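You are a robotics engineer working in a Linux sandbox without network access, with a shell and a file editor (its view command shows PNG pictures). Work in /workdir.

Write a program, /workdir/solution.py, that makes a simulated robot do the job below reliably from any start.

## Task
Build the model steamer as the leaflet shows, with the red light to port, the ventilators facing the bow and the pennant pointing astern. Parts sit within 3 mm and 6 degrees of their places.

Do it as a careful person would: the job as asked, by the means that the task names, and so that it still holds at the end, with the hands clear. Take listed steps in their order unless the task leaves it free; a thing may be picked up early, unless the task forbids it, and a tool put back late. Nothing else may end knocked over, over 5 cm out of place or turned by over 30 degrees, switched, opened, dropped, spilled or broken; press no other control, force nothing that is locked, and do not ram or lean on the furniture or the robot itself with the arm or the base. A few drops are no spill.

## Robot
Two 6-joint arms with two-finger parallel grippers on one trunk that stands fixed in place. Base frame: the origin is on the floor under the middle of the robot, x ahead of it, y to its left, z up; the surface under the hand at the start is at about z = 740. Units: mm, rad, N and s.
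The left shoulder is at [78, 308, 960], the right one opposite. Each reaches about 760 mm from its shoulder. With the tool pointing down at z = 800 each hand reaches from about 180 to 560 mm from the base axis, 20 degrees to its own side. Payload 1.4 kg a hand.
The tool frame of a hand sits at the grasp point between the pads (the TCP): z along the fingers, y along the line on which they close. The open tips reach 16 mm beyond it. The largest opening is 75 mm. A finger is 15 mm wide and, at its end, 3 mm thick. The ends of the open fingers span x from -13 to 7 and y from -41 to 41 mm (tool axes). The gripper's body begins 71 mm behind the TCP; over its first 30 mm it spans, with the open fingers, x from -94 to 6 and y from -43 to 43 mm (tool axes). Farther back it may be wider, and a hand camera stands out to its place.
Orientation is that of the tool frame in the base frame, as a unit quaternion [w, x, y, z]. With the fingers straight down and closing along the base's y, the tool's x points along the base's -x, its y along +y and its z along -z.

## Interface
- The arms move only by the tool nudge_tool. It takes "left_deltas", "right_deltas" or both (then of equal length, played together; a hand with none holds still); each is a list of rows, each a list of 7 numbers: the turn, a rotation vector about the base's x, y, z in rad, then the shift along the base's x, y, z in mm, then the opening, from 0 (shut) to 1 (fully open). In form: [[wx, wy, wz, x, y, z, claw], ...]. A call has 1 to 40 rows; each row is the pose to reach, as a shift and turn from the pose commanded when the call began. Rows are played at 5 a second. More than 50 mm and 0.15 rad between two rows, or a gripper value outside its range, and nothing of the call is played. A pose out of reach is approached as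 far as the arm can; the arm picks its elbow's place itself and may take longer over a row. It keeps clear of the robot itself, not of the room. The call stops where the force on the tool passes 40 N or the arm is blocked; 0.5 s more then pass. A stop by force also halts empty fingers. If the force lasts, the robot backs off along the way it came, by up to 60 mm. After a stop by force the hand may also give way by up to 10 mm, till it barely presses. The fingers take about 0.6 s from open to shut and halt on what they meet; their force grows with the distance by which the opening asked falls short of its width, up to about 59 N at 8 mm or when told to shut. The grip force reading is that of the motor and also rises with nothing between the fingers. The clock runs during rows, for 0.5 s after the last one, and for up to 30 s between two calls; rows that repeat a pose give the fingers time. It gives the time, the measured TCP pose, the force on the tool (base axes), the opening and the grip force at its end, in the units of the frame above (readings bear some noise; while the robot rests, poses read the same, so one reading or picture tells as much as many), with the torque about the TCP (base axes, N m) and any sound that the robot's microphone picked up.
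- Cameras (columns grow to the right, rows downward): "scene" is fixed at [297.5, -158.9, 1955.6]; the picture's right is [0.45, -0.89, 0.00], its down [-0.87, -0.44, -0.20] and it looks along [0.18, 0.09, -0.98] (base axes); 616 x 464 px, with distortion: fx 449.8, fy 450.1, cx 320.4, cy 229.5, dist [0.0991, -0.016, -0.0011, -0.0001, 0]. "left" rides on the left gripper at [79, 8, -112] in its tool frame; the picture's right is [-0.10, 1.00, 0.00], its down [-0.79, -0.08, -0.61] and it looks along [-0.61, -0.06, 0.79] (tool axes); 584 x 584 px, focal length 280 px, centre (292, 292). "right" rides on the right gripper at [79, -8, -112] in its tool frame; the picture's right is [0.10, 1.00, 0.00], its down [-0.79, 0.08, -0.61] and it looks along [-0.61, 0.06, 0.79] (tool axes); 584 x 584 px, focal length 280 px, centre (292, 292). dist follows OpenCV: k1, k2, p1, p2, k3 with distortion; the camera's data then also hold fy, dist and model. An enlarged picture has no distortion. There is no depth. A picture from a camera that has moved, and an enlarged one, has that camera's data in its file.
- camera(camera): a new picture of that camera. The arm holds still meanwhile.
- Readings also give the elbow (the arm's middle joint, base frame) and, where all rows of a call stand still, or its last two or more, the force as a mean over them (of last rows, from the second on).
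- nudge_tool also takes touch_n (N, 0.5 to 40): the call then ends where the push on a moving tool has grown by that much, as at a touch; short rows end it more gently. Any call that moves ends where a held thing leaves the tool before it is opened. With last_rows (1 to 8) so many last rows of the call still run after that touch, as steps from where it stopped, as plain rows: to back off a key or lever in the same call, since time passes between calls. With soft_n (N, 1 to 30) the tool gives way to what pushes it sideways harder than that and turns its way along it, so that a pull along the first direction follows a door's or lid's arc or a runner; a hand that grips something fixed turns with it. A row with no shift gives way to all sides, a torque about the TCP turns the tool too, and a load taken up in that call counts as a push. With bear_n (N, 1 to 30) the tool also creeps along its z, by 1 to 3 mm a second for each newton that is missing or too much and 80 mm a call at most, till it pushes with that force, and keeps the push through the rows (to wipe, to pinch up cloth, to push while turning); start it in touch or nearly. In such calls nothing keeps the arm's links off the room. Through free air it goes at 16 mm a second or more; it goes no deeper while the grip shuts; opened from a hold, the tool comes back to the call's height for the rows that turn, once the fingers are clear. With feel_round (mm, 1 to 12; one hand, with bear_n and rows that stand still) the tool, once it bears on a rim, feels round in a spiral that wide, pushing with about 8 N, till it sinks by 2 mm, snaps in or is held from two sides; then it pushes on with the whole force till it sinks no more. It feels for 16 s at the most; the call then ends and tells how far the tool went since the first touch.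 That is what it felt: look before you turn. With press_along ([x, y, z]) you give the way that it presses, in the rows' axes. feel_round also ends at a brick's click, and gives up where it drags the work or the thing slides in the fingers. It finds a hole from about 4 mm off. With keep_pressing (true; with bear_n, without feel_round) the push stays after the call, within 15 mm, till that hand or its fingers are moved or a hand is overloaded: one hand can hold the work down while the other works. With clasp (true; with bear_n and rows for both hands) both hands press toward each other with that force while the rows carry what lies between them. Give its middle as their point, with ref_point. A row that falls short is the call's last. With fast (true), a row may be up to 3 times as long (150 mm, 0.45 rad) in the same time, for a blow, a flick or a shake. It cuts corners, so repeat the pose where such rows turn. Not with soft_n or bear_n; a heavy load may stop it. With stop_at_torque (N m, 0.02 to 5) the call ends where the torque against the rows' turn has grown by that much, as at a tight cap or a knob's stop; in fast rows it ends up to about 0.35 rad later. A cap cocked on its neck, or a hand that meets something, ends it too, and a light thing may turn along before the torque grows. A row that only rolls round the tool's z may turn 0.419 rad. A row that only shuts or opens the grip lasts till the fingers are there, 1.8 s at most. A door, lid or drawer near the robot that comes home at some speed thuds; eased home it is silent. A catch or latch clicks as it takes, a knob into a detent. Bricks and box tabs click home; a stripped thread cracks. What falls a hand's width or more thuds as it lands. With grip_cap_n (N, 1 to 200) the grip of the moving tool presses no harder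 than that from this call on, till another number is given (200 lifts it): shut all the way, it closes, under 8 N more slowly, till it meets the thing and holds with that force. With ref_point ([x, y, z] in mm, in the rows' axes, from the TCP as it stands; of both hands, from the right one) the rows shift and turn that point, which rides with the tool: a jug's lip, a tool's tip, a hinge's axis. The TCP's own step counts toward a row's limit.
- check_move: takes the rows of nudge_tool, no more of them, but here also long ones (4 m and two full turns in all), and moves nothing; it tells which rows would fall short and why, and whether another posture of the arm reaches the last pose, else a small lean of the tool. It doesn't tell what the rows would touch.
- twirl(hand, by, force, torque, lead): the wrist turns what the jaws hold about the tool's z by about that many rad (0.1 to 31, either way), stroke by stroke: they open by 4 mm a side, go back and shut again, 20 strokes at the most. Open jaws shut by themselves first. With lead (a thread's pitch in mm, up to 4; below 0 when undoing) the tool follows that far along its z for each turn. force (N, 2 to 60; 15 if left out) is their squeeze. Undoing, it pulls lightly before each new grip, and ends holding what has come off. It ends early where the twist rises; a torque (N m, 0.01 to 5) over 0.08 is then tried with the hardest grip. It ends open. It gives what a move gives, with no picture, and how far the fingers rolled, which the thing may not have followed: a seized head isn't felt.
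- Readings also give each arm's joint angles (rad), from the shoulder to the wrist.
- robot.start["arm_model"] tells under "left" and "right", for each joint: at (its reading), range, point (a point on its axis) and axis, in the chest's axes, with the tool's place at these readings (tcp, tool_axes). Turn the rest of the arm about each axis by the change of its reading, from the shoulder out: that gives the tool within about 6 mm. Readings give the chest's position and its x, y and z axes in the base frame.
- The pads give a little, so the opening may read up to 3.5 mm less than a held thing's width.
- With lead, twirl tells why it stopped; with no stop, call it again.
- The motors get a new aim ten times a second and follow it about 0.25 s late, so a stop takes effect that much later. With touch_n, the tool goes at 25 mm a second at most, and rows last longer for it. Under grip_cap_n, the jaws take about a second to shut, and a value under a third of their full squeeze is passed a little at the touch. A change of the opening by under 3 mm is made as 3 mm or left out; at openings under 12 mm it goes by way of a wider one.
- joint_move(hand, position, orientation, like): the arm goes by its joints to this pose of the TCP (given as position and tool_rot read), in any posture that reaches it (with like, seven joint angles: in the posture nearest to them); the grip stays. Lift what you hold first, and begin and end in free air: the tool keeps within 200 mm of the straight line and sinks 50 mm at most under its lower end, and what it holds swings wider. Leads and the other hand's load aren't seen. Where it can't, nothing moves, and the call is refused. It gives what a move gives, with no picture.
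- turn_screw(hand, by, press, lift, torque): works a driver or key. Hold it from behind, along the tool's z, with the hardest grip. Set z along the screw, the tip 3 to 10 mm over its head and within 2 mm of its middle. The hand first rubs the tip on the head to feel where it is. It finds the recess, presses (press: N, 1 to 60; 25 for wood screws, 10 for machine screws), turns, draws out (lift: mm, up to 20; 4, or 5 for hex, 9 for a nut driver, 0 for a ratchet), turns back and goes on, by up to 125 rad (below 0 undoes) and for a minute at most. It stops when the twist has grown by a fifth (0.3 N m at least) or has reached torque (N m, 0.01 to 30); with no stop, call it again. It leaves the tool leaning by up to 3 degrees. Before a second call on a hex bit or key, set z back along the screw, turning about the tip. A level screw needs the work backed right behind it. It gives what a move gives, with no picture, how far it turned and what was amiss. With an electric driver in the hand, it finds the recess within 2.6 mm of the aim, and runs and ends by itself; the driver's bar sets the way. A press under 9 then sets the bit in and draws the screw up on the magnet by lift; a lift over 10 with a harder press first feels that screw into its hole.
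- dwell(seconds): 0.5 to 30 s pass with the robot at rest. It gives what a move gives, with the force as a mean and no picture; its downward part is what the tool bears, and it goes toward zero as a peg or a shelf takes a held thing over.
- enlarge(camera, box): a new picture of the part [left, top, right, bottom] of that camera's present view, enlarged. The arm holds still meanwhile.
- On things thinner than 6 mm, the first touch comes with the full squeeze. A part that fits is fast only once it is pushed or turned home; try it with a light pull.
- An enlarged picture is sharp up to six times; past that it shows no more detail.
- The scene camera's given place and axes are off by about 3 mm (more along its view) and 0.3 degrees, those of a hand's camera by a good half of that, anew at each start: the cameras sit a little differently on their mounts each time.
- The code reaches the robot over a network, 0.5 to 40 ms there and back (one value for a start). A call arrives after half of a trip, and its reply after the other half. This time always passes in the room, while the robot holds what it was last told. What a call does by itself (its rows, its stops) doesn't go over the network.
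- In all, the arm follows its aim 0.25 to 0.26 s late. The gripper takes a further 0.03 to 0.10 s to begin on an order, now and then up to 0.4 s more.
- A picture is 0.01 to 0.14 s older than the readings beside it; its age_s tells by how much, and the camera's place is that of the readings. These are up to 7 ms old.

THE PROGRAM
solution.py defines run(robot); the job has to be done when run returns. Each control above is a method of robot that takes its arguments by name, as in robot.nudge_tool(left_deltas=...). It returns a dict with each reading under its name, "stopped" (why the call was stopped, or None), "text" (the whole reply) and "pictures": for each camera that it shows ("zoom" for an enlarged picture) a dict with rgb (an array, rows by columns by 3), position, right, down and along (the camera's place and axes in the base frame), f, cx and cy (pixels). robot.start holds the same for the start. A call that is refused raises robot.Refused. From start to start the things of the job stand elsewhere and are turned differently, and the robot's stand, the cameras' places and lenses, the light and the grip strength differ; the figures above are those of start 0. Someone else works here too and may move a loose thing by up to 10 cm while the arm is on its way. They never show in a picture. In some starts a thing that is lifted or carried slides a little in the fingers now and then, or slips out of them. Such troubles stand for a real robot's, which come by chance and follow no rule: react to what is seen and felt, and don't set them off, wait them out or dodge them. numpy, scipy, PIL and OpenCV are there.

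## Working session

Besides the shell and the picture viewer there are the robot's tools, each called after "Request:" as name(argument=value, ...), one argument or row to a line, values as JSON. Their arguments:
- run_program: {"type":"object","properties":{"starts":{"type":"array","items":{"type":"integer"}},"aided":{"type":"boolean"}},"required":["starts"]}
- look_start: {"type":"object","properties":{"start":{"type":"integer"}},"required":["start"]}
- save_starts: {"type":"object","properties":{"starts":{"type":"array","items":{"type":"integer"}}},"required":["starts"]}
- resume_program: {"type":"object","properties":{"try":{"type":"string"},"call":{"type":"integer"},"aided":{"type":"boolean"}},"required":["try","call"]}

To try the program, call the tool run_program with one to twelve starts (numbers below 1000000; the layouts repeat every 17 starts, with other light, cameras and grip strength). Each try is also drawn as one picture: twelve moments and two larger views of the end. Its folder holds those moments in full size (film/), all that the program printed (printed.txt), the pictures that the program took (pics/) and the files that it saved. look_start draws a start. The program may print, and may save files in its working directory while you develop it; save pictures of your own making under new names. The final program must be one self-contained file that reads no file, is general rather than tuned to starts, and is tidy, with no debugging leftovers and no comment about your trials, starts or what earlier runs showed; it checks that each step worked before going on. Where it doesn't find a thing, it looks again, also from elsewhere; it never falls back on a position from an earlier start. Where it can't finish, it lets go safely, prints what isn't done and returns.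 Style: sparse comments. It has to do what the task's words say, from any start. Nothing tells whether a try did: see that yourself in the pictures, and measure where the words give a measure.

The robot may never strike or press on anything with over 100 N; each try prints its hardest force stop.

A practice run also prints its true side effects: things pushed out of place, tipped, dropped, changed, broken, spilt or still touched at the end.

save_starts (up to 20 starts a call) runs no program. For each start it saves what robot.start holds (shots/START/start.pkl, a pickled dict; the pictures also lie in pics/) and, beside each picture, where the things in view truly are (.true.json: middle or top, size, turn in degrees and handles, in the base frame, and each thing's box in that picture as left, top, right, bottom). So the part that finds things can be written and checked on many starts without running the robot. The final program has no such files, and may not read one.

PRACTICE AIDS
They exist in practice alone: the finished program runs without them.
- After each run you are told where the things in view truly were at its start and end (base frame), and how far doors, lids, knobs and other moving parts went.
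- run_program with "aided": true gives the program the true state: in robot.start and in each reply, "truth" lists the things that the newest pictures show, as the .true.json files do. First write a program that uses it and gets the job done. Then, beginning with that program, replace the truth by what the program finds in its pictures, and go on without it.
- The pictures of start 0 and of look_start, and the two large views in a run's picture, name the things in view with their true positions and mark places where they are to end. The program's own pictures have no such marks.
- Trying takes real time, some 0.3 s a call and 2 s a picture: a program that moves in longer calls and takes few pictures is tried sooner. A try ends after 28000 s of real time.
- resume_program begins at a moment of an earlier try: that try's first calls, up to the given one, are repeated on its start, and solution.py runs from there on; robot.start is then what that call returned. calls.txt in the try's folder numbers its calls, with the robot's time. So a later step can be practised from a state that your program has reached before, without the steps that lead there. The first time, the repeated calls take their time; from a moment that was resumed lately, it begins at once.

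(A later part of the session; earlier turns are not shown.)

```bash
cd /workdir; cat src/a_math.py src/b_shape.py src/c_kit.py
```

```text
"""Builds the model steamer: finds the parts by fitting their shapes to pictures, then sets them by sight."""
import itertools
import math

import cv2
import numpy as np
from scipy.spatial import ConvexHull
from scipy.spatial.transform import Rotation

# ---------------------------------------------------------------- poses

DEG = math.pi / 180
UP = np.array([0.0, 0.0, 1.0])
norm = np.linalg.norm


def rx(a):
    c, s = math.cos(a), math.sin(a)
    return np.array([[1, 0, 0], [0, c, -s], [0, s, c]])


def ry(a):
    c, s = math.cos(a), math.sin(a)
    return np.array([[c, 0, s], [0, 1, 0], [-s, 0, c]])


def rz(a):
    c, s = math.cos(a), math.sin(a)
    return np.array([[c, -s, 0], [s, c, 0], [0, 0, 1]])


def rotmat(w):
    return cv2.Rodrigues(np.array(w, float))[0]


def rotvec(R):
    return Rotation.from_matrix(R).as_rotvec()


def pose(p=(0, 0, 0), R=None):
    T = np.eye(4)
    T[:3, 3] = p
    if R is not None:
        T[:3, :3] = R
    return T


def inv(T):
    return pose(-T[:3, :3].T @ T[:3, 3], T[:3, :3].T)


def apply(T, P):
    return np.asarray(P, float) @ T[:3, :3].T + T[:3, 3]


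def shifted(T, d):
    return pose(T[:3, 3] + d, T[:3, :3])


def twist(x, pivot):
    """The motion that turns by x[:3] about the pivot and shifts by x[3:]."""
    R = rotmat(x[:3])
    return pose(pivot - R @ pivot + x[3:], R)


def gap(A, B):
    """Turn and shift, in the outer axes, that take pose A to pose B."""
    return np.r_[rotvec(B[:3, :3] @ A[:3, :3].T), B[:3, 3] - A[:3, 3]]


def motion(move, pivot):
    """The inverse of twist."""
    return gap(pose(pivot), move @ pose(pivot))


def unit(v):
    return v / max(norm(v), 1e-9)


def wrap(a):
    return (a + math.pi) % (2 * math.pi) - math.pi


def thinned(points, cell):
    return points[np.unique(np.floor(points / cell), axis=0, return_index=True)[1]]


def yaw_of(T):
    return math.atan2(T[1, 0], T[0, 0])


def tilt_of(T):
    return math.acos(max(-1.0, min(1.0, T[2, 2])))


# ---------------------------------------------------------------- shapes made of convex solids


def box(x0, x1, y0, y1, z0, z1):
    return np.array(list(itertools.product((x0, x1), (y0, y1), (z0, z1))), float)


def block(lx, ly, z0, z1, x=0.0, y=0.0):
    return box(x - lx / 2, x + lx / 2, y - ly / 2, y + ly / 2, z0, z1)


def lathe(profile, x=0.0, y=0.0, n=32):
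    a = np.arange(n) * 2 * math.pi / n
    return np.array([(x + r * math.cos(t), y + r * math.sin(t), z) for r, z in profile for t in a])


def rod(r, z0, z1, x=0.0, y=0.0, n=32):
    return lathe([(r, z0), (r, z1)], x, y, n)


def mirrored(rows):
    return np.array([(x, s * y, z) for x, y, z in rows for s in (1, -1)], float)


# Usual log(red / green), log(blue / green) and log brightness of each colour, and how much they vary.
COLOURS = {
    'white': ((0.03, -0.09, 5.1), (0.07, 0.08, 0.45)), 'grey': ((-0.07, 0.01, 4.55), (0.06, 0.06, 0.35)),
    'dark': ((0.02, -0.1, 3.7), (0.11, 0.15, 0.55)), 'blue': ((-0.45, 0.37, 4.2), (0.2, 0.13, 0.55)),
    'brass': ((0.13, -0.92, 3.9), (0.16, 0.27, 0.7)), 'brown': ((0.38, -0.33, 4.24), (0.08, 0.08, 0.3)),
    'green': ((-0.65, -0.68, 4.1), (0.35, 0.18, 0.5)), 'orange': ((0.55, -0.5, 4.6), (0.11, 0.14, 0.3)),
    'red': ((1.05, -0.36, 3.9), (0.33, 0.2, 0.5)), 'teak': ((0.42, -0.54, 3.8), (0.12, 0.14, 0.4)),
    'yellow': ((0.24, -0.66, 4.6), (0.08, 0.14, 0.45)), 'wood': ((0.15, -0.31, 4.95), (0.06, 0.08, 0.3)),
    'shade': ((0.2, -0.39, 4.55), (0.06, 0.07, 0.3)), 'glare': ((0.06, -0.19, 5.42), (0.05, 0.06, 0.13)),
    'mat': ((-0.26, -0.17, 4.0), (0.07, 0.06, 0.4)),
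}


class Shape:
    """Convex solids (points, colour), with samples along their edges and on their faces."""

    def __init__(self, solids, step=1.0):
        self.solids = [np.asarray(points, float) for points, _ in solids]
        self.points = np.vstack(self.solids)
        self.low, self.high = self.points.min(0), self.points.max(0)
        self.centre = (self.low + self.high) / 2
        self.radius = norm(self.points - self.centre, axis=1).max()
        hulls = [ConvexHull(points) for points in self.solids]
        self.planes = [np.unique(h.equations.round(5), axis=0) for h in hulls]
        self.boxes = np.array([(points.min(0), points.max(0)) for points in self.solids])
        rng = np.random.default_rng(0)
        edges, faces, first = [], [], 0
        for k, (hull, (points, colour)) in enumerate(zip(hulls, solids)):
            normals = hull.equations[:, :3]
            for i, corners in enumerate(hull.simplices):
                for c, j in enumerate(hull.neighbors[i]):
                    if j > i and normals[i] @ normals[j] < 0.99999:
                        a, b = np.delete(corners, c)
                        length = norm(points[a] - points[b])
                        n = max(1, round(length / step))
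                        edges += [(first + a, first + b, (m + 0.5) / n, length / n, *normals[i], *normals[j])
                                  for m in range(n) if length > 0.3]
                tri = points[corners]
                area = norm(np.cross(tri[1] - tri[0], tri[2] - tri[0])) / 2
                n = int(area / (2 * step) ** 2 + rng.random())
                faces += [(*p, *normals[i], k) for p in rng.dirichlet((1, 1, 1), n) @ tri]
            first += len(points)
        edges, faces = rng.permutation(np.array(edges)), rng.permutation(np.array(faces))
        self.ends, self.share, self.length = edges[:, :2].astype(int), edges[:, 2:3], edges[:, 3]
        self.n1, self.n2 = edges[:, 4:7], edges[:, 7:10]
        a, b = self.points[self.ends[:, 0]], self.points[self.ends[:, 1]]
        self.edge, self.along = a + (b - a) * self.share, (b - a) / norm(b - a, axis=1)[:, None]
        self.crease = (self.n1 * self.n2).sum(1) < math.cos(33 * DEG)
        faces = faces[self.distance(faces[:, :3] + 0.06 * faces[:, 3:6]) > 0.03]
        self.skin, self.skin_normal = faces[:, :3], faces[:, 3:6]
        self.skin_colour = np.array([list(COLOURS).index(solids[int(k)][1]) for k in faces[:, 6]])
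        self.patch = (2 * step) ** 2

    def distance(self, P, reach=10.0):
        """About how far points lie outside the shape, up to reach."""
        out = np.full(len(P), float(reach))
        for planes, (low, high) in zip(self.planes, self.boxes):
            near = np.flatnonzero(((P > low - reach) & (P < high + reach)).all(1))
            if len(near):
                Q = P[near]
                boxed = norm(np.maximum(np.maximum(low - Q, Q - high), 0), axis=1)
                d = (Q @ planes[:, :3].T + planes[:, 3]).max(1)
                out[near] = np.minimum(out[near], np.where(d > 0, np.maximum(d, boxed), d))
        return out

    def hides(self, eye, P, margin=0.0):
        """Which points the shape hides from the eye."""
        hidden = np.zeros(len(P), bool)
        rays = P - eye
        reach = norm(rays, axis=1)
        rays = rays / reach[:, None]
        middles = self.boxes.mean(1) - eye
        radii = norm(self.boxes[:, 1] - self.boxes[:, 0], axis=1) / 2 + margin
        ahead = rays @ middles.T
        close = ((middles ** 2).sum(1) - ahead ** 2 < radii ** 2) & (ahead - radii < reach[:, None])
        for k in np.flatnonzero(close.any(0)):
            i, planes = np.flatnonzero(close[:, k] & ~hidden), self.planes[k]
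            slope = rays[i] @ planes[:, :3].T
            slope[np.abs(slope) < 1e-9] = 1e-9
            t = (margin - planes[:, :3] @ eye - planes[:, 3]) / slope
            enter = np.where(slope < 0, t, 0).max(1)
            leave = np.where(slope > 0, t, np.inf).min(1)
            hidden[i] = enter < np.minimum(leave - 0.05, reach[i] - 0.4)
        return hidden


# ---------------------------------------------------------------- the kit
# Ship axes: x to the bow, y to port, z up from the mat. A part's origin is the middle of its foot.

MAT_TOP, MAT_THICK, MAIN_DECK = 750.0, 10.0, 84.6
MAT = (-378.9, 378.9, -264.0, 63.6)
TABLE = (-594.0, 594.0, -289.0, 494.0)
SHEER = [(-220, 0.01), (-218, 10.7), (-212, 20.7), (-200, 31.5), (-185, 39.6), (-160, 47.2), (-130, 50.1), (60, 50.1),
         (100, 48.0), (130, 42.6), (160, 33.1), (185, 21.8), (205, 10.2), (220.2, 0.01)]
RACK_HOLES = {'foremast': (230, -240, 0), 'mainmast': (280, -240, 0), 'flagstaff': (330, -240, 0)}
BIG = ('boat deck', 'saloon', *RACK_HOLES)


def peg(x, y, z, r, h, bevel=1.2):
    return lathe([(r, z), (r, z + h - bevel), (r - bevel, z + h)], x, y, 20), 'wood'


def hole(r, z, x=0.0, y=0.0):
    return rod(r, z - 0.1, z + 0.1, x, y, 24), 'dark'


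def slipway():
    """What stands fast: the hull on its stand, the mat and the rack."""
    z = MAIN_DECK
    return [(mirrored([(x, y, h) for x, y in SHEER for h in (z, z - 6.4)]), 'wood'),
            hole(2.95, z, -208), hole(4.9, z, -148), hole(4.9, z, 145),
            (block(27, 38, z, z + 6.6, -118), 'brown'), (block(27, 38, z, z + 6.6, 108), 'brown'),
            peg(-35, 0, z, 2.6, 39.5), peg(25, 0, z, 2.6, 39.5), peg(178, 0, z, 2.8, 10.3),
            peg(-178, 12, z, 2.3, 8.3), peg(-178, -12, z, 2.3, 8.3),
            (block(317, 87.6, 0, 11.3), 'dark'), (box(*MAT, -1, 0), 'mat'), (box(210, 350, -255, -225, 0, 20), 'wood')]


def trim():
    """The bits that stand fast and have neither the table's colour nor the mat's."""
    rim = [(mirrored([(x, y + 1, MAIN_DECK - h) for x, y in SHEER for h in (6, 7)]), 'dark')]
    return rim + slipway()[:-2] + slipway()[-1:]


def belly():
    rows = [(x * k, y * k * k, z) for x, y in SHEER for k, z in ((0.995, 76), (0.98, 52))]
    return [(mirrored(rows + [(-170, 10, 22), (185, 2, 22), (-120, 30, 24), (100, 30, 24)]), 'dark')]


def easel():
    return [(np.array([(x, y, z) for x in (105, 560) for y, z in ((140, -10), (295, 295), (340, -10))], float), 'white')]


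def saloon():
    windows = [(block(9.7, 0.4, 12.2, 20.8, 20 * k, y), 'dark') for k in range(-3, 4) for y in (28, -28)]
    return [(block(150, 56, 0, 28), 'white'), hole(3.05, 28, 30), hole(3.05, 28, -30), *windows]


def boat_deck():
    pegs = ((-61, 38, 2.1, 7), (-33, 38, 2.1, 7), (22, 38, 3.1, 10), (72, 41, 2.6, 8), (63, 12, 2.6, 10))
    return [(block(170, 98, 0, 4.7), 'brown'), (box(-66, 36, -13, 13, 4.7, 19.7), 'white'), peg(14, 0, 19.7, 5, 16, 1.5),
            *[(block(11.7, 15.8, 19.6, 19.9, x), 'dark') for x in (-52, -34, -16)],
            *[peg(x, s * y, 4.7, r, h) for x, y, r, h in pegs for s in (1, -1)]]


def wheelhouse():
    return [(block(29.8, 43.8, 0, 28), 'teak'), (block(29.8, 43.8, 28, 30), 'white'), peg(0, 0, 30, 2.9, 8),
            *[(block(0.4, 10, 14.7, 24, x, y), 'dark') for x in (14.9, -14.9) for y in (-13, 0, 13)],
            *[(block(18.2, 0.4, 14.7, 24, 0, y), 'dark') for y in (21.9, -21.9)]]


def cabin():
    ports = [(rod(2.8, y - 0.2, y + 0.2, 0, 11.6, 20)[:, [0, 2, 1]], 'dark') for y in (21.9, -21.9)]
    return [(block(27.9, 43.8, 0, 20.1), 'white'), (block(27.9, 43.8, 20.1, 22), 'grey'), *ports]


def hatch():
    return [(block(34, 45.9, 0, 15.7), 'grey'), *[(block(2.1, 45, 15.6, 16, x), 'dark') for x in (8, -8)]]


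def funnel():
    bands = (0, 35.7, 41, 50.7, 56, 67.9)
    return [(rod(12.9, a, b), c) for a, b, c in zip(bands, bands[1:], ('dark', 'white', 'red', 'white', 'dark'))]


def binnacle():
    return [(lathe([(7.45, 0), (7.45, 12.8), (7.0, 15.6), (6.0, 17.9), (4.1, 19.8), (0.5, 20)]), 'brass')]


def capstan():
    return [(lathe([(9, 0), (9, 3.3), (6, 9)]), 'blue'), (rod(6.5, 3, 14), 'blue'), (rod(11, 14, 18.9), 'blue')]


def side_light(colour):
    return [(rod(6.45, 0, 3), 'brass'), (lathe([(6.45, 3), (6.45, 14.9), (3.05, 19)]), colour)]


def barrel():
    return [(rod(9, 0, 16), 'white'), (rod(3.6, -0.1, 16.1), 'dark')]


def ventilator():
    ahead = pose((0, 0, 35), ry(math.pi / 2))
    cowl = lathe([(3, -7.1), (7.4, -2.2), (8.95, 8)])
    return [(rod(6.3, 0, 31.2), 'yellow'), (apply(ahead, cowl), 'yellow'), (apply(ahead, rod(8.85, 7.9, 8.2)), 'red')]


def lifeboat():
    def ring(z, beam, length):
        lines = ((0, 10.1), (10, 9.45), (19, 7.8), (26, 5.4), (30.5, 3), (33, 0.3))
        return [(s * x * length / 33, y * beam, z) for x, y in lines for s in (1, -1)]
    ridge = [(s * x, 0.4, z) for x, z in ((10, 22.6), (30.5, 21)) for s in (1, -1)]
    return [(block(41.7, 12.8, 0, 9.9), 'teak'), (mirrored(ring(18.8, 1, 33) + ridge), 'orange'),
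            (mirrored(ring(18.8, 1, 33) + ring(12.7, 0.92, 31.3) + ring(7.8, 0.57, 26.5)), 'white')]


def foremast():
    return [(lathe([(3.4, 0), (4.9, 1.5), (5.1, 105)]), 'yellow'), (rod(7.05, 105, 108), 'yellow'),
            (lathe([(3.6, 108), (3.6, 151.5), (2.1, 153)]), 'yellow')]


def mainmast():
    return [(lathe([(3.3, 0), (4.8, 1.5), (4.8, 99.7)]), 'teak'), (lathe([(4.8, 99.7), (2.9, 145)]), 'dark')]


def flagstaff():
    return [(lathe([(2.1, 0), (3.1, 1), (3.1, 80)]), 'white'),
            (mirrored([(3.1, 0.7, 58.4), (3.1, 0.7, 78), (36, 0.7, 68)]), 'red')]


class Kind:
    """A sort of part: its shape, the turns that leave it the same, its ways of lying and where to pinch it."""

    def __init__(self, solids, order, step, pinch_at, pinch_turns=(0,), leans=(0,), pegs_apart=0.0, widest=68.0):
        self.shape, self.round, self.pegs_apart, self.widest = Shape(solids, step), order > 2, pegs_apart, widest
        self.same = np.array([pose(R=rz(2 * math.pi * k / order)) for k in range(order)])
        self.pinch_at, self.pinch_turns, self.leans = np.array(pinch_at, float), pinch_turns, leans
        volumes = [ConvexHull(points).volume for points in self.shape.solids]
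        self.mass_centre = np.average(self.shape.boxes.mean(1), 0, volumes)
        self.rests = self.find_rests()
        surface = np.vstack([self.shape.points, self.shape.edge, self.shape.skin])
        self.rim = thinned(surface, self.shape.radius / 3.5)

    def apart(self, T, others):
        """About how far the part's ends would move from one pose to each of the others."""
        centre = self.shape.centre
        shift = norm(others[:, :3, :3] @ centre + others[:, :3, 3] - apply(T, centre), axis=1)
        turn = norm(others[:, :3, 2] - T[:3, 2], axis=1)
        if not self.round:
            turn += norm(others[:, None, :3, 0] - self.same[:, :3, 0] @ T[:3, :3].T, axis=2).min(1)
        return shift + turn * self.shape.radius

    def tipping(self, rest):
        """How far the part can be tilted from a way of lying and still rock back."""
        points = (self.shape.points - self.mass_centre) @ rest[:3, :3].T
        foot = points[points[:, 2] < points[:, 2].min() + 0.1]
        return min(math.atan2((foot @ rz(k * math.pi / 8)[0]).max(), -foot[0, 2]) for k in range(16))

    def find_rests(self):
        """The poses in which it lies still on a level top, upright first."""
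        points, rests, downs = self.shape.points - self.mass_centre, [np.eye(4)], [-UP]
        facets = ConvexHull(points).equations
        for *down, depth in facets[np.argsort(-facets[:, 3])]:
            R = Rotation.align_vectors([-UP], [down])[0].as_matrix()
            rocked = [rz(k * math.pi / 4) @ (0.16, 0, -1) @ R for k in range(8)]
            steady = min((points @ unit(d)).max() for d in rocked) > -depth - 0.03
            if steady and (self.same[:, :3, :3] @ down @ np.transpose(downs)).max() < 0.9:
                downs.append(down)
                rests.append(pose((*-(R @ self.mass_centre)[:2], -(self.shape.points @ R[2]).min()), R))
        return rests


def make_kinds():
    def axis(*heights):
        return [(0, 0, z) for z in heights]

    def leans(most, step):
        return range(-most, most + 1, step)
    square, around = (0, 90), range(0, 360, 15)
    return {
        'saloon': Kind(saloon(), 2, 1.5, [(x, 0, z) for x in (-30, 0, 30) for z in (14, 18)], (0,), leans(30, 6), 60),
        'boat deck': Kind(boat_deck(), 1, 1.2, [(14, 0, 28), (14, 0, 31), (-50, 0, 14), (-15, 0, 14), (22, 0, 14)], around, leans(15, 15), 60, 28),
        'funnel': Kind(funnel(), 24, 0.8, axis(25, 36, 48, 58)),
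        'wheelhouse': Kind(wheelhouse(), 2, 0.7, axis(15, 20, 24), square, leans(18, 6), 24),
        'lifeboat': Kind(lifeboat(), 2, 0.7, axis(13, 15, 17), square, leans(40, 8), 28),
        'ventilator': Kind(ventilator(), 1, 0.5, axis(14, 20, 34), around, leans(16, 16)),
        'binnacle': Kind(binnacle(), 24, 0.4, axis(7, 9.5, 12)),
        'green light': Kind(side_light('green'), 24, 0.4, axis(7, 9.5, 12), (0,), leans(16, 8)),
        'red light': Kind(side_light('red'), 48, 0.4, axis(7, 9.5, 12), (0,), leans(16, 8)),
        'capstan': Kind(capstan(), 24, 0.5, axis(12, 16)),
        'stern cabin': Kind(cabin(), 2, 0.7, axis(11, 14, 17), square, leans(18, 6), 24),
        'hatch cover': Kind(hatch(), 2, 0.7, axis(8, 10, 12), square, leans(24, 6), 40),
        'flagstaff': Kind(flagstaff(), 1, 0.5, axis(36, 46, 72), around, widest=7),
        'mainmast': Kind(mainmast(), 24, 0.7, axis(42, 55, 70, 90)),
        'foremast': Kind(foremast(), 24, 0.7, axis(42, 55, 70, 90, 130)),
        'lamp': Kind(barrel(), 24, 0.4, axis(7, 9.5, 12)),
    }


# The leaflet's order: the part, what carries it, its place there, its turn, and how far it slides home.
LEAFLET = [
    ('saloon', None, (-5, 0, MAIN_DECK), 0, 39.5),
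    ('boat deck', None, (-5, 0, MAIN_DECK + 28), 0, 11.5),
    ('wheelhouse', 'boat deck', (63, 0, 4.7), 0, 10),
    ('funnel', 'boat deck', (14, 0, 19.7), 0, 16),
    ('lifeboat', 'boat deck', (-47, 38, 4.7), 0, 7),
    ('lifeboat', 'boat deck', (-47, -38, 4.7), 0, 7),
    ('ventilator', 'boat deck', (22, 38, 4.7), 0, 10),
    ('ventilator', 'boat deck', (22, -38, 4.7), 0, 10),
    ('red light', 'boat deck', (72, 41, 4.7), 0, 8),
    ('green light', 'boat deck', (72, -41, 4.7), 0, 8),
    ('binnacle', 'wheelhouse', (0, 0, 30), 0, 8),
    ('capstan', None, (178, 0, MAIN_DECK), 0, 10.3),
    ('hatch cover', None, (-118, 0, MAIN_DECK), 0, 6.6),
    ('hatch cover', None, (108, 0, MAIN_DECK), 0, 6.6),
    ('stern cabin', None, (-178, 0, MAIN_DECK), 0, 8.3),
    ('foremast', None, (145, 0, MAIN_DECK - 20), 0, 20),
    ('mainmast', None, (-148, 0, MAIN_DECK - 20), 0, 20),
    ('flagstaff', None, (-208, 0, MAIN_DECK - 16), 180, 16),
    ('lamp', 'foremast', (0, 0, 108), 0, 45),
]
```

```bash
cd /workdir; cat src/d_see.py src/e_arm.py
```

```text
# ---------------------------------------------------------------- fitting shapes to pictures


def camera_pose(data):
    u, _, v = np.linalg.svd(np.array([data['right'], data['down'], data['along']], float).T)
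    return pose(data['position'], u @ v)


class Picture:
    """One picture; T is where its camera is believed to be."""

    def __init__(self, data):
        self.T = camera_pose(data)
        self.f, self.c = float(data['f']), np.array([data['cx'], data['cy']], float) - 0.5
        rgb = np.ascontiguousarray(data['rgb'][..., :3])
        if np.any(data.get('dist', 0)):
            K = np.array([[self.f, 0, self.c[0]], [0, data.get('fy', self.f), self.c[1]], [0, 0, 1]])
            plain = K.copy()
            plain[1, 1] = self.f
            rgb = cv2.undistort(rgb, K, np.array(data['dist'], float), None, plain)
        self.rgb = cv2.GaussianBlur(rgb.astype(np.uint8), (0, 0), 0.7)
        self.size = np.array(rgb.shape[1::-1])
        self.blurs, self.hand = {1: self.rgb}, []

    def blurred(self, stride):
        if stride not in self.blurs:
            self.blurs[stride] = cv2.GaussianBlur(self.rgb, (0, 0), 0.7 * stride)
        return self.blurs[stride]

    def fingers(self):
        """The hand that rides with the camera, as bodies."""
        return [(shape, self.T @ T, margin) for shape, T, margin in self.hand]

    def project(self, P):
        Q = (np.asarray(P, float) - self.T[:3, 3]) @ self.T[:3, :3]
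        depth = np.maximum(Q[..., 2:], 1e-3)
        return Q[..., :2] / depth * self.f + self.c, depth[..., 0]

    def inside(self, uv, border=3):
        return ((uv >= border) & (uv <= self.size - 1 - border)).all(-1)

    def rays(self, uv):
        uv = np.asarray(uv, float)
        return np.concatenate([(uv - self.c) / self.f, np.ones(uv.shape[:-1] + (1,))], -1) @ self.T[:3, :3].T

    def on_level(self, uv, z):
        d = self.rays(uv)
        return self.T[:3, 3] + d * (z - self.T[2, 3]) / np.minimum(d[..., 2:], -1e-6)

    def sample(self, uv, image=None):
        uv = np.asarray(uv, np.float32)
        flat = uv.reshape(len(uv), -1, 2)
        image = self.rgb if image is None else image
        out = cv2.remap(image, flat[..., 0], flat[..., 1], cv2.INTER_LINEAR, borderMode=cv2.BORDER_REPLICATE)
        return out.reshape(uv.shape[:-1] + image.shape[2:]).astype(np.float32)


def unhidden(eye, P, bodies):
    """Bodies are (shape, pose, margin)."""
    seen = np.ones(len(P), bool)
    for shape, T, margin in bodies:
        i = np.flatnonzero(seen)
        if len(i):
            back = inv(T)
            seen[i] = ~shape.hides(apply(back, eye), apply(back, P[i]), margin)
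    return seen


def outline(pic, shape, T, blockers=(), spacing=3.0, most=500):
    """The shape's edge samples that show in a picture: index, point, pixel, normal in the picture, depth."""
    eye = pic.T[:3, 3]
    sight = apply(inv(T), eye) - shape.edge
    reach = norm(sight, axis=1)
    a, b = (sight * shape.n1).sum(1) / reach, (sight * shape.n2).sum(1) / reach
    i = np.flatnonzero(((a > 0) != (b > 0)) | (shape.crease & (np.minimum(a, b) > 0.1)))
    P = apply(T, shape.edge[i])
    uv, depth = pic.project(P)
    run = pic.project(P + 0.1 * shape.along[i] @ T[:3, :3].T)[0] - uv
    scale = norm(run, axis=1) + 1e-9
    keep = pic.inside(uv) & (depth > 30)
    wanted = scale * 10 * shape.length[i] / spacing
    wanted *= min(1.0, most / max(np.minimum(wanted, 1)[keep].sum(), 1))
    keep = np.flatnonzero(keep & (i / len(shape.edge) < wanted))
    keep = keep[unhidden(eye, P[keep], [(shape, T, 0.0), *pic.fingers(), *blockers])]
    normal = run[keep][:, ::-1] * (1, -1) / scale[keep, None]
    return i[keep], P[keep], uv[keep], normal, depth[keep]


def find_edges(pic, uv, normal, reach, stride):
    """How far along each normal the likeliest edge lies, and how clear it is (0 to 1)."""
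    r = int(math.ceil(reach)) + 2
    steps = np.arange(-r, r + 1.0)
    normal, side = normal * stride, normal[:, ::-1] * (stride, -stride)
    grid = (uv[:, None, None] + steps[:, None, None] * normal[:, None, None]
            + np.array([-1.5, 0, 1.5])[:, None] * side[:, None, None])
    line = pic.sample(grid, pic.blurred(stride)).mean(2)
    level = (line[:, 2:] + line[:, :-2]).mean(2) / 2
    slope = norm(line[:, 2:] - line[:, :-2], axis=2) / np.sqrt(level + 30)
    left, mid, right = slope[:, :-2], slope[:, 1:-1], slope[:, 2:]
    clear = np.clip((mid - 0.35) / 1.3, 0, 1) * ((mid >= left) & (mid > right))
    k = (clear * mid ** 0.3 * np.exp(-0.5 * (steps[2:-2] / (0.6 * reach)) ** 2)).argmax(1)
    n = np.arange(len(uv))
    left, mid, right = left[n, k], mid[n, k], right[n, k]
    between = np.clip(0.5 * (left - right) / np.minimum(left - 2 * mid + right, -1e-6), -1, 1)
    return (steps[2:-2][k] + between) * stride, clear[n, k]


def edge_gradient(pic, uv, normal, depth):
    """Pixels along the normal for each mm that a point moves."""
    g = np.c_[normal * pic.f, -(normal * (uv - pic.c)).sum(1)] / depth[:, None]
    return g @ pic.T[:3, :3].T


class Fit:
    def __init__(self, move, info, support, count):
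        self.move, self.info, self.support, self.count = move, info, support, count


def align(pics, bodies, pivot, prior, blockers=(), reach=3.0, start=None, most=400, finest=0.0):
    """The common motion about a pivot that lays the bodies' (shape, pose) edges on those of the pictures.

    Edges are sought within reach (mm) at first, then ever closer.
    """
    x = np.zeros(6) if start is None else np.array(start, float)
    info, support, count = np.zeros((6, 6)), 0.0, 0
    scales = [pic.f / norm(pivot - pic.T[:3, 3]) for pic in pics]
    finest = max(finest, 2 / max(scales), 0.3)
    reach = max(reach, finest)
    for reach in [*np.geomspace(reach, finest, 1 + math.ceil(math.log(reach / finest, 1.6))), finest]:
        move = twist(x, pivot)
        moved = [(shape, move @ T, 0.0) for shape, T in bodies]
        rows = []
        for pic, scale in zip(pics, scales):
            stride = 2 ** max(0, math.ceil(math.log2(reach * scale / 9)))
            pixels = max(2.0, reach * scale / stride)
            for k, (shape, T, _) in enumerate(moved):
                _, P, uv, normal, depth = outline(pic, shape, T, [*moved[:k], *moved[k + 1:], *blockers], most=most)
                if len(P):
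                    off, clear = find_edges(pic, uv, normal, pixels, stride)
                    g = edge_gradient(pic, uv, normal, depth)
                    noise = np.hypot((0.15 + 0.12 * pixels) * stride, 0.06 * pic.f / depth)
                    rows.append(np.c_[np.cross(P - pivot - x[3:], g), g, off, clear, noise])
        if not rows:
            return Fit(move, info, 0.0, 0)
        rows = np.vstack(rows)
        J, off, clear, noise = rows[:, :6], rows[:, 6], rows[:, 7], rows[:, 8]
        step = np.zeros(6)
        for width in (4.0, 3.0, 2.0, 1.5, 1.5):
            w = 0.25 * clear / noise ** 2 / (1 + ((off - J @ step) / (width * noise)) ** 2) ** 2
            info = J.T @ (J * w[:, None])
            step = np.linalg.solve(info + prior, J.T @ (w * off) - prior @ x)
        x = np.r_[rotvec(rotmat(step[:3]) @ rotmat(x[:3])), x[3:] + step[3:]]
        support = float((clear * np.exp(-0.5 * ((off - J @ step) / (1.5 * noise)) ** 2)).mean())
        count = len(off)
    return Fit(twist(x, pivot), info, support, count)


def spread(turn, shift, R=np.eye(3)):
    """The weight of a belief with these deviations (degrees, mm) along the axes R."""
    W = np.zeros((6, 6))
    W[:3, :3] = R @ np.diag(1 / (np.broadcast_to(turn, 3) * DEG) ** 2) @ R.T
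    W[3:, 3:] = R @ np.diag(1 / np.broadcast_to(shift, 3).astype(float) ** 2) @ R.T
    return W


def edge_maps(pic, slack):
    """For eight directions of the normal: how much of such an edge lies within slack pixels."""
    gx, gy = (cv2.Sobel(pic.rgb, cv2.CV_32F, *d, scale=0.25) for d in ((1, 0), (0, 1)))
    xx, yy, xy = (gx * gx).sum(2), (gy * gy).sum(2), (gx * gy).sum(2)
    clear = np.clip((np.sqrt((xx + yy) / (pic.rgb.mean(2, np.float32) + 30)) - 0.5) / 1.8, 0, 1)
    angle = np.arctan2(2 * xy, xx - yy)
    disc = cv2.getStructuringElement(cv2.MORPH_ELLIPSE, (slack | 1, slack | 1))
    maps = []
    for k in range(8):
        m = clear * np.clip((np.cos(angle - k * math.pi / 4) - 0.55) / 0.35, 0, 1)
        m = cv2.GaussianBlur(cv2.dilate(m, disc), (0, 0), 0.4 * slack)
        maps.append(m - 0.6 * cv2.blur(m, (10 * slack + 1,) * 2))
    return np.array(maps)


def direction_bins(normal):
    return np.round(np.arctan2(normal[:, 1], normal[:, 0]) / (math.pi / 8)).astype(int) % 8


def best_turns(pic, bodies, pivot, blockers, span, keep=4):
    """Turns of the bodies about a pivot, within span degrees, that match the picture best."""
    found = [outline(pic, s, T, [*[(*b, 0.0) for b in bodies if b[1] is not T], *blockers], 6.0, 200) for s, T in bodies]
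    P, bins = np.vstack([f[1] for f in found]), direction_bins(np.vstack([f[3] for f in found]))
    if len(P) < 20:
        return [np.zeros(3)]
    steps = np.linspace(-span, span, 15) * DEG
    turns = np.array(list(itertools.product(steps, repeat=3)))
    maps = edge_maps(pic, 5)
    scores = []
    for some in np.array_split(turns, 15):
        uv = pic.project((P - pivot) @ Rotation.from_rotvec(some).as_matrix().transpose(0, 2, 1) + pivot)[0]
        u, v = np.clip(uv + 0.5, 0, pic.size - 1).astype(int).transpose(2, 0, 1)
        scores.append((maps[bins, v, u] * pic.inside(uv)).sum(1))
    best = []
    for i in np.argsort(-np.concatenate(scores))[:300]:
        if len(best) < keep and all(norm(turns[i] - t) > 2.5 * DEG for t in best):
            best.append(turns[i])
    return best


# ---------------------------------------------------------------- the arms

LOWEST = np.array([-140, -80, 27, -86, -86, -116]) * DEG
HIGHEST = np.array([140, 112, 154, 86, 86, 116]) * DEG
FRICTION = np.array([0.22, 0.85, 0.45, 0.42, 0.44, 0.33]) * DEG
SCATTER = np.array([0.13, 0.2, 0.25, 0.17, 0.13, 0.1]) * DEG
BACKLASH = 0.125 * DEG
STIFFNESS = np.array([80, 80, 80, 10, 10, 10]) * 1000.0
WRIST_TO_TCP = np.array([44.0, 0.0, 166.35])
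FOREARM, CRANK = math.hypot(60, 245), math.atan2(60, 245)
OPEN = 75.0


def chain(q):
    """The tool's pose, and a point and the axis of each joint, seen from the arm's foot."""
    A = rz(q[0])
    shoulder = 20 * A[:, 0]
    elbow = shoulder + A @ ry(q[1]) @ (0, 0, 264)
    wrist = elbow + A @ ry(q[1] + q[2]) @ (-60, 0, 245)
    link = A @ ry(q[1] + q[2] + q[3])
    knuckle = wrist + 74 * link[:, 2]
    R = link @ rx(q[4]) @ rz(q[5])
    return (pose(knuckle + R @ WRIST_TO_TCP, R), np.array([np.zeros(3), shoulder, elbow, wrist, knuckle, knuckle]),
            np.array([UP, A[:, 1], A[:, 1], A[:, 1], link[:, 0], R[:, 2]]))


def unchain(T):
    """Joint angles for an array of tool poses; nan where the arm is too short."""
    R = T[..., :3, :3]
    w = T[..., :3, 3] - R @ WRIST_TO_TCP
    swing = np.arctan2(w[..., 1], w[..., 0])
    c, s = np.cos(swing)[..., None], np.sin(swing)[..., None]
    out, across = c * R[..., 0, :] + s * R[..., 1, :], c * R[..., 1, :] - s * R[..., 0, :]
    pitch = np.arctan2(out[..., 2], R[..., 2, 2]) % (2 * math.pi)
    x, z = np.hypot(w[..., 0], w[..., 1]) - 20 - 74 * np.sin(pitch), w[..., 2] - 74 * np.cos(pitch)
    with np.errstate(invalid='ignore'):
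        bend = np.arccos((x * x + z * z - 264 ** 2 - FOREARM ** 2) / (2 * 264 * FOREARM))
    lift = np.arctan2(x, z) - np.arctan2(FOREARM * np.sin(bend), 264 + FOREARM * np.cos(bend))
    return np.stack([swing, lift, bend + CRANK, pitch - lift - bend - CRANK,
                     -np.arcsin(np.clip(across[..., 2], -1, 1)), np.arctan2(across[..., 0], across[..., 1])], -1)


def leeway(q):
    """Degrees to the nearest joint limit."""
    return np.nan_to_num(np.minimum(q - LOWEST, HIGHEST - q).min(-1) / DEG, nan=-99.0)


def weight_torques(q):
    upper, fore, hand = np.sin(q[..., 1]), np.sin(q[..., 1] + q[..., 2] - CRANK), np.sin(q[..., 1:4].sum(-1))
    return np.stack([8.2 * upper + 4.7 * fore + 1.5 * hand, 4.7 * fore + 1.5 * hand, 1.5 * hand], -1)


def tool(p, yaw=0.0, tilt=0.0):
    return pose(p, rz(yaw) @ ry(math.pi - tilt))


class Trouble(Exception):
    """A step went wrong; the job looks again and goes on from what it sees."""


class Arm:
    """One arm. It learns from its pictures how far the real hand is from where the motors say."""

    FOOT, JOINTS, SAG, MOUNT, PLAY, SLACK = (slice(a, b) for a, b in ((0, 6), (6, 12), (12, 15), (15, 21), (21, 27), (27, 30)))
    DOUBT = np.r_[[0.6 * DEG] * 3, 10, 10, 8, np.array([1, 1, 1.2, 3.5, 3, 3.5]) * DEG, np.array([0.03, 0.07, 0.25]) * DEG,
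                  [0.2 * DEG] * 3, [1.7] * 3, np.array([0.13, 0.06, 0.06, 0.1, 0.13, 0.1]) * DEG, [0.35] * 3]

    def __init__(self, robot, hand, gripper):
        self.robot, self.hand, self.gripper, self.side = robot, hand, gripper, 1.0 if hand == 'left' else -1.0
        self.foot = pose((60, 300 * self.side, 960))
        self.error, self.cov = np.zeros(30), np.diag(self.DOUBT ** 2)
        self.error[self.SAG] = np.array([0.05, 0.1, 0.65]) * DEG
        self.q, self.lost = None, 0.0
        self.read(robot.start)
        first = robot.start['pictures'][hand]
        self.mount = inv(self.foot @ chain(self.q)[0]) @ camera_pose(first)
        self.f, self.size = first['f'], len(first['rgb'])
        self.aim, self.claw, self.squeeze, self.fingers_found = self.q.copy(), 1.0, 200, False
        self.held, self.grip, self.first_grip, self.in_step = None, None, None, False

    def read(self, reply):
        j, s = reply[self.hand + '_joint angles'], -self.side
        q = np.array([s * j[0], j[1], j[3], j[4], s * (j[5] - math.pi / 2), s * j[6]])
        w, *xyz = reply[self.hand + '_tool_rot']
        told = pose(reply[self.hand + '_position'], Rotation.from_quat([*xyz, w]).as_matrix())
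        self.width = float(reply[self.hand + '_grip_width'])
        T, points, axes = chain(q)
        J, W = np.c_[axes, np.cross(axes, T[:3, 3] - points)].T, spread(0.05, 0.08)
        q = q + np.linalg.solve(J.T @ W @ J + np.eye(6) / (0.04 * DEG) ** 2, J.T @ W @ gap(self.foot @ T, told))
        if self.q is not None:
            moved = np.abs(q - self.q)
            self.lost = np.clip(self.lost - 0.9 * (q[0] - self.q[0]), -BACKLASH, BACKLASH)
            keep = np.ones(30)
            keep[self.PLAY] = np.exp(-moved / (1.0 * DEG) - moved.max() / (30 * DEG))
            keep[self.SLACK] = math.exp(-moved.max() / (10 * DEG))
            self.error *= keep
            self.cov = self.cov * np.outer(keep, keep) + np.diag(self.DOUBT ** 2 * (1 - keep ** 2))
        self.q = q

    def bent(self, q):
        out = self.error[self.JOINTS] + self.error[self.PLAY] + 0 * q
        out[..., 0] += self.lost
        out[..., 1:4] += weight_torques(q) * self.error[self.SAG]
        return out

    def base(self):
        e = self.error
        return pose(self.foot[:3, 3] + e[3:6] + e[self.SLACK], rotmat(e[:3]))

    def pose(self, q=None):
        q = self.q if q is None else q
        return self.base() @ chain(q + self.bent(q))[0]

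    def eye(self):
        e = self.error[self.MOUNT]
        return twist(e, self.mount[:3, 3]) @ self.mount

    def solve(self, T):
        q = unchain(inv(self.base()) @ T)
        return q - self.bent(q - self.error[self.JOINTS])

    def jacobian(self, point, q=None):
        q = self.q if q is None else q
        base = self.base()
        _, points, axes = chain(q + self.bent(q))
        axes = axes @ base[:3, :3].T
        return np.c_[axes, np.cross(axes, point - apply(base, points))].T

    def limb(self, q):
        """For each row of joint angles, points along the underside of the wrist and the forearm."""
        q = q + self.bent(q)
        upper, fore, link = (np.stack([np.sin(a), np.cos(a)], -1) for a in (q[:, 1], q[:, 1:3].sum(1) - CRANK, q[:, 1:4].sum(1)))
        wrist = 264 * upper + FOREARM * fore + (20, 0)
        line = np.stack([wrist + 74 * link, wrist + 37 * link, *[wrist - k * fore for k in (0, 35, 70, 110)]], 1)
        c, s = np.cos(q[:, :1]), np.sin(q[:, :1])
        return apply(self.base(), np.concatenate([np.stack([c * line[..., 0] - s * y, s * line[..., 0] + c * y, line[..., 1] - 42], -1)
                                                  for y in (-22, 22)], 1))

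    def sensitivity(self, point, with_arm=True):
        """How each unknown error turns the camera about a point and shifts it there."""
        T, J = self.pose(), self.jacobian(point)
        R, lens = T[:3, :3], apply(T, self.mount[:3, 3])
        H = np.zeros((6, 30))
        H[:3, 15:18], H[3:, 15:18], H[3:, 18:21] = R, np.cross(R.T, point - lens).T, R
        if with_arm:
            H[:3, :3], H[3:, :3] = np.eye(3), np.cross(np.eye(3), point - self.foot[:3, 3]).T
            H[3:, 3:6] = H[3:, self.SLACK] = np.eye(3)
            H[:, self.JOINTS] = H[:, self.PLAY] = J
            H[:, self.SAG] = J[:, 1:4] * weight_torques(self.q)
        return H

    def learn(self, camera, pivot, info, with_arm=True):
        """Takes in where the camera was found, from evidence of that weight about the pivot."""
        H = self.sensitivity(pivot, with_arm)
        S, gain = H @ self.cov @ H.T, self.cov @ H.T
        before = self.pose()
        for _ in range(3):
            now = (self.pose() if with_arm else before) @ self.eye()
            self.error += gain @ np.linalg.solve(S, motion(camera @ inv(now), pivot))
        self.cov -= gain @ np.linalg.solve(info @ S + np.eye(6), info) @ gain.T
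        self.cov = (self.cov + self.cov.T) / 2

    def camera(self):
        return self.pose() @ self.eye()

    def doubt(self, pivot, with_arm=True):
        H = self.sensitivity(pivot, with_arm)
        return H @ self.cov @ H.T

    def play(self, path, opening=None, **options):
        """Commands a row of joint angles after another."""
        if opening is not None:
            self.claw = min(1.0, max(0.0, opening / OPEN))
        for first in range(0, len(path), 40):
            some, origin = path[first:first + 40], chain(self.aim)[0]
            rows = [[*gap(origin, chain(q)[0]).tolist(), self.claw] for q in some]
            reply = self.robot.nudge_tool(**{self.hand + '_deltas': rows}, **options)
            self.read(reply)
            self.aim = np.array(some[-1])
            if reply['stopped'] or np.abs(self.q - self.aim).max() > 10 * DEG:
                self.aim, self.in_step = self.q.copy(), False
                raise Trouble(f"the arm stopped short: {reply['stopped']}")
            if self.held and self.width < 2.5:
                raise Trouble('the part has left the fingers')

    def jump(self, q):
        """Goes to joint angles by an absolute order, which also tells what the arm is aiming at."""
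        T = self.foot @ chain(q)[0]
        x, y, z, w = Rotation.from_matrix(T[:3, :3]).as_quat().tolist()
        s = -self.side
        like = [float(a) for a in (s * q[0], q[1], 0, q[2], q[3], s * q[4] + math.pi / 2, s * q[5])]
        self.read(self.robot.joint_move(hand=self.hand, position=T[:3, 3].tolist(), orientation=[w, x, y, z], like=like))
        self.aim, self.in_step = np.array(q), True

    def rows(self, via, step):
        """Splits a path in joint space into rows of about step mm."""
        path, last = [], via[0]
        for q in via[1:]:
            move = gap(chain(last)[0], chain(q)[0])
            n = int(max(norm(move[3:]) / step, norm(move[:3]) / (0.003 * step), np.abs(q - last).max() / (0.003 * step))) + 1
            path += [last + (q - last) * (i + 1) / n for i in range(n)]
            last = q
        return path

    def leaning(self, via, step):
        """Rows through joint angles that lean into each joint's friction on the way."""
        path = np.array([self.q, *self.rows([self.q, *via], step)])
        lean = FRICTION * np.clip(np.diff(path, axis=0) / (0.04 * DEG), -1, 1)
        return [self.q + lean[0], *(path[1:] + lean)]

    def follow(self, via, step=35.0, opening=None):
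        ahead = self.leaning(via, step)
        self.play(self.rows([self.aim, *ahead, ahead[-1], via[-1]], 47.0), opening)

    def glide(self, T, step=8.0):
        """Moves the tool along a straight line, as far as it reaches."""
        start = self.pose()
        move = gap(start, T)
        n = int(norm(move[3:]) / 10) + 1
        via = self.solve(np.array([twist(move * (i + 1) / n, start[:3, 3]) @ start for i in range(n)]))
        via = list(itertools.takewhile(lambda q: leeway(q) > min(-4, leeway(self.q) - 1), via))
        if via:
            self.follow(via, step)

    def lowered(self, depth):
        """The joint angles that lower the tool by the shoulder alone; friction holds the other joints where they are."""
        return self.q - np.eye(6)[1] * depth / self.jacobian(self.pose()[:3, 3])[5, 1]

    def press(self, q, point, force, stir):
        """Moves to joint angles, presses down there at a point while stirring sideways (both in N), and eases off."""
        ahead = self.leaning([q], 2.5)
        give = self.jacobian(point, q)[3:].T / STIFFNESS[:, None]
        loads = [-UP * force * k for k in (0, 0.4, 0.8)] + [rz(k * math.pi / 3) @ (stir, 0, -force) for k in range(7 if stir else 1)]
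        self.play(self.rows([self.aim, *ahead, *[ahead[-1] + give @ load for load in loads], ahead[-1] + give @ loads[2], q], 47.0))

    def trim(self, offset, T, weight, tries):
        """Brings the frame at offset from the tool to the pose T, by as few joints as will do, until the weighted error is below one."""
        for _ in range(tries):
            now = self.pose() @ offset
            miss, J = weight @ gap(now, T), weight @ self.jacobian(now[:3, 3])
            if norm(miss) < 1:
                return
            options = []
            for count in range(1, 7):
                for joints in map(list, itertools.combinations(range(6), count)):
                    A, dq = J[:, joints], np.zeros(6)
                    dq[joints] = np.linalg.solve(A.T @ A + np.eye(count) / (2 * DEG) ** 2, A.T @ miss)
                    scatter = norm(A, axis=0) * np.hypot(SCATTER[joints], 0.15 * dq[joints])
                    blocked = leeway(self.q + dq) < min(0, leeway(self.q))
                    options.append((norm(miss - J @ dq) ** 2 + norm(scatter) ** 2 + 1e3 * blocked, dq))
            dq = min(options, key=lambda option: option[0])[1]
            dq *= min(1, 3 * DEG / np.abs(dq).max())
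            dq[0] += (self.lost + math.copysign(BACKLASH, dq[0])) * bool(dq[0])
            self.follow([self.q + dq], 8.0)

    def picture(self, data):
        return self.mount_picture(Picture(data))

    def mount_picture(self, pic):
        pic.T, pic.hand = self.camera(), self.gripper.bodies(inv(self.eye()), self.width, 1.2)
        return pic

    def shoot(self):
        return self.picture(self.robot.camera(camera=self.hand)['pictures'][self.hand])

    def enlarge(self, centre, half):
        half = min(max(half, self.size / 12), self.size / 2)
        centre = np.clip(centre, half, self.size - half)
        box = [int(round(v)) for v in (*(centre - half), *(centre + half))]
        return self.picture(self.robot.enlarge(camera=self.hand, box=box)['pictures']['zoom'])

    def zoom(self, point, radius):
        x, y, depth = apply(inv(self.camera()), point)
        return self.enlarge(self.size / 2 + self.f * np.array([x, y]) / depth, self.f * radius / depth)
```

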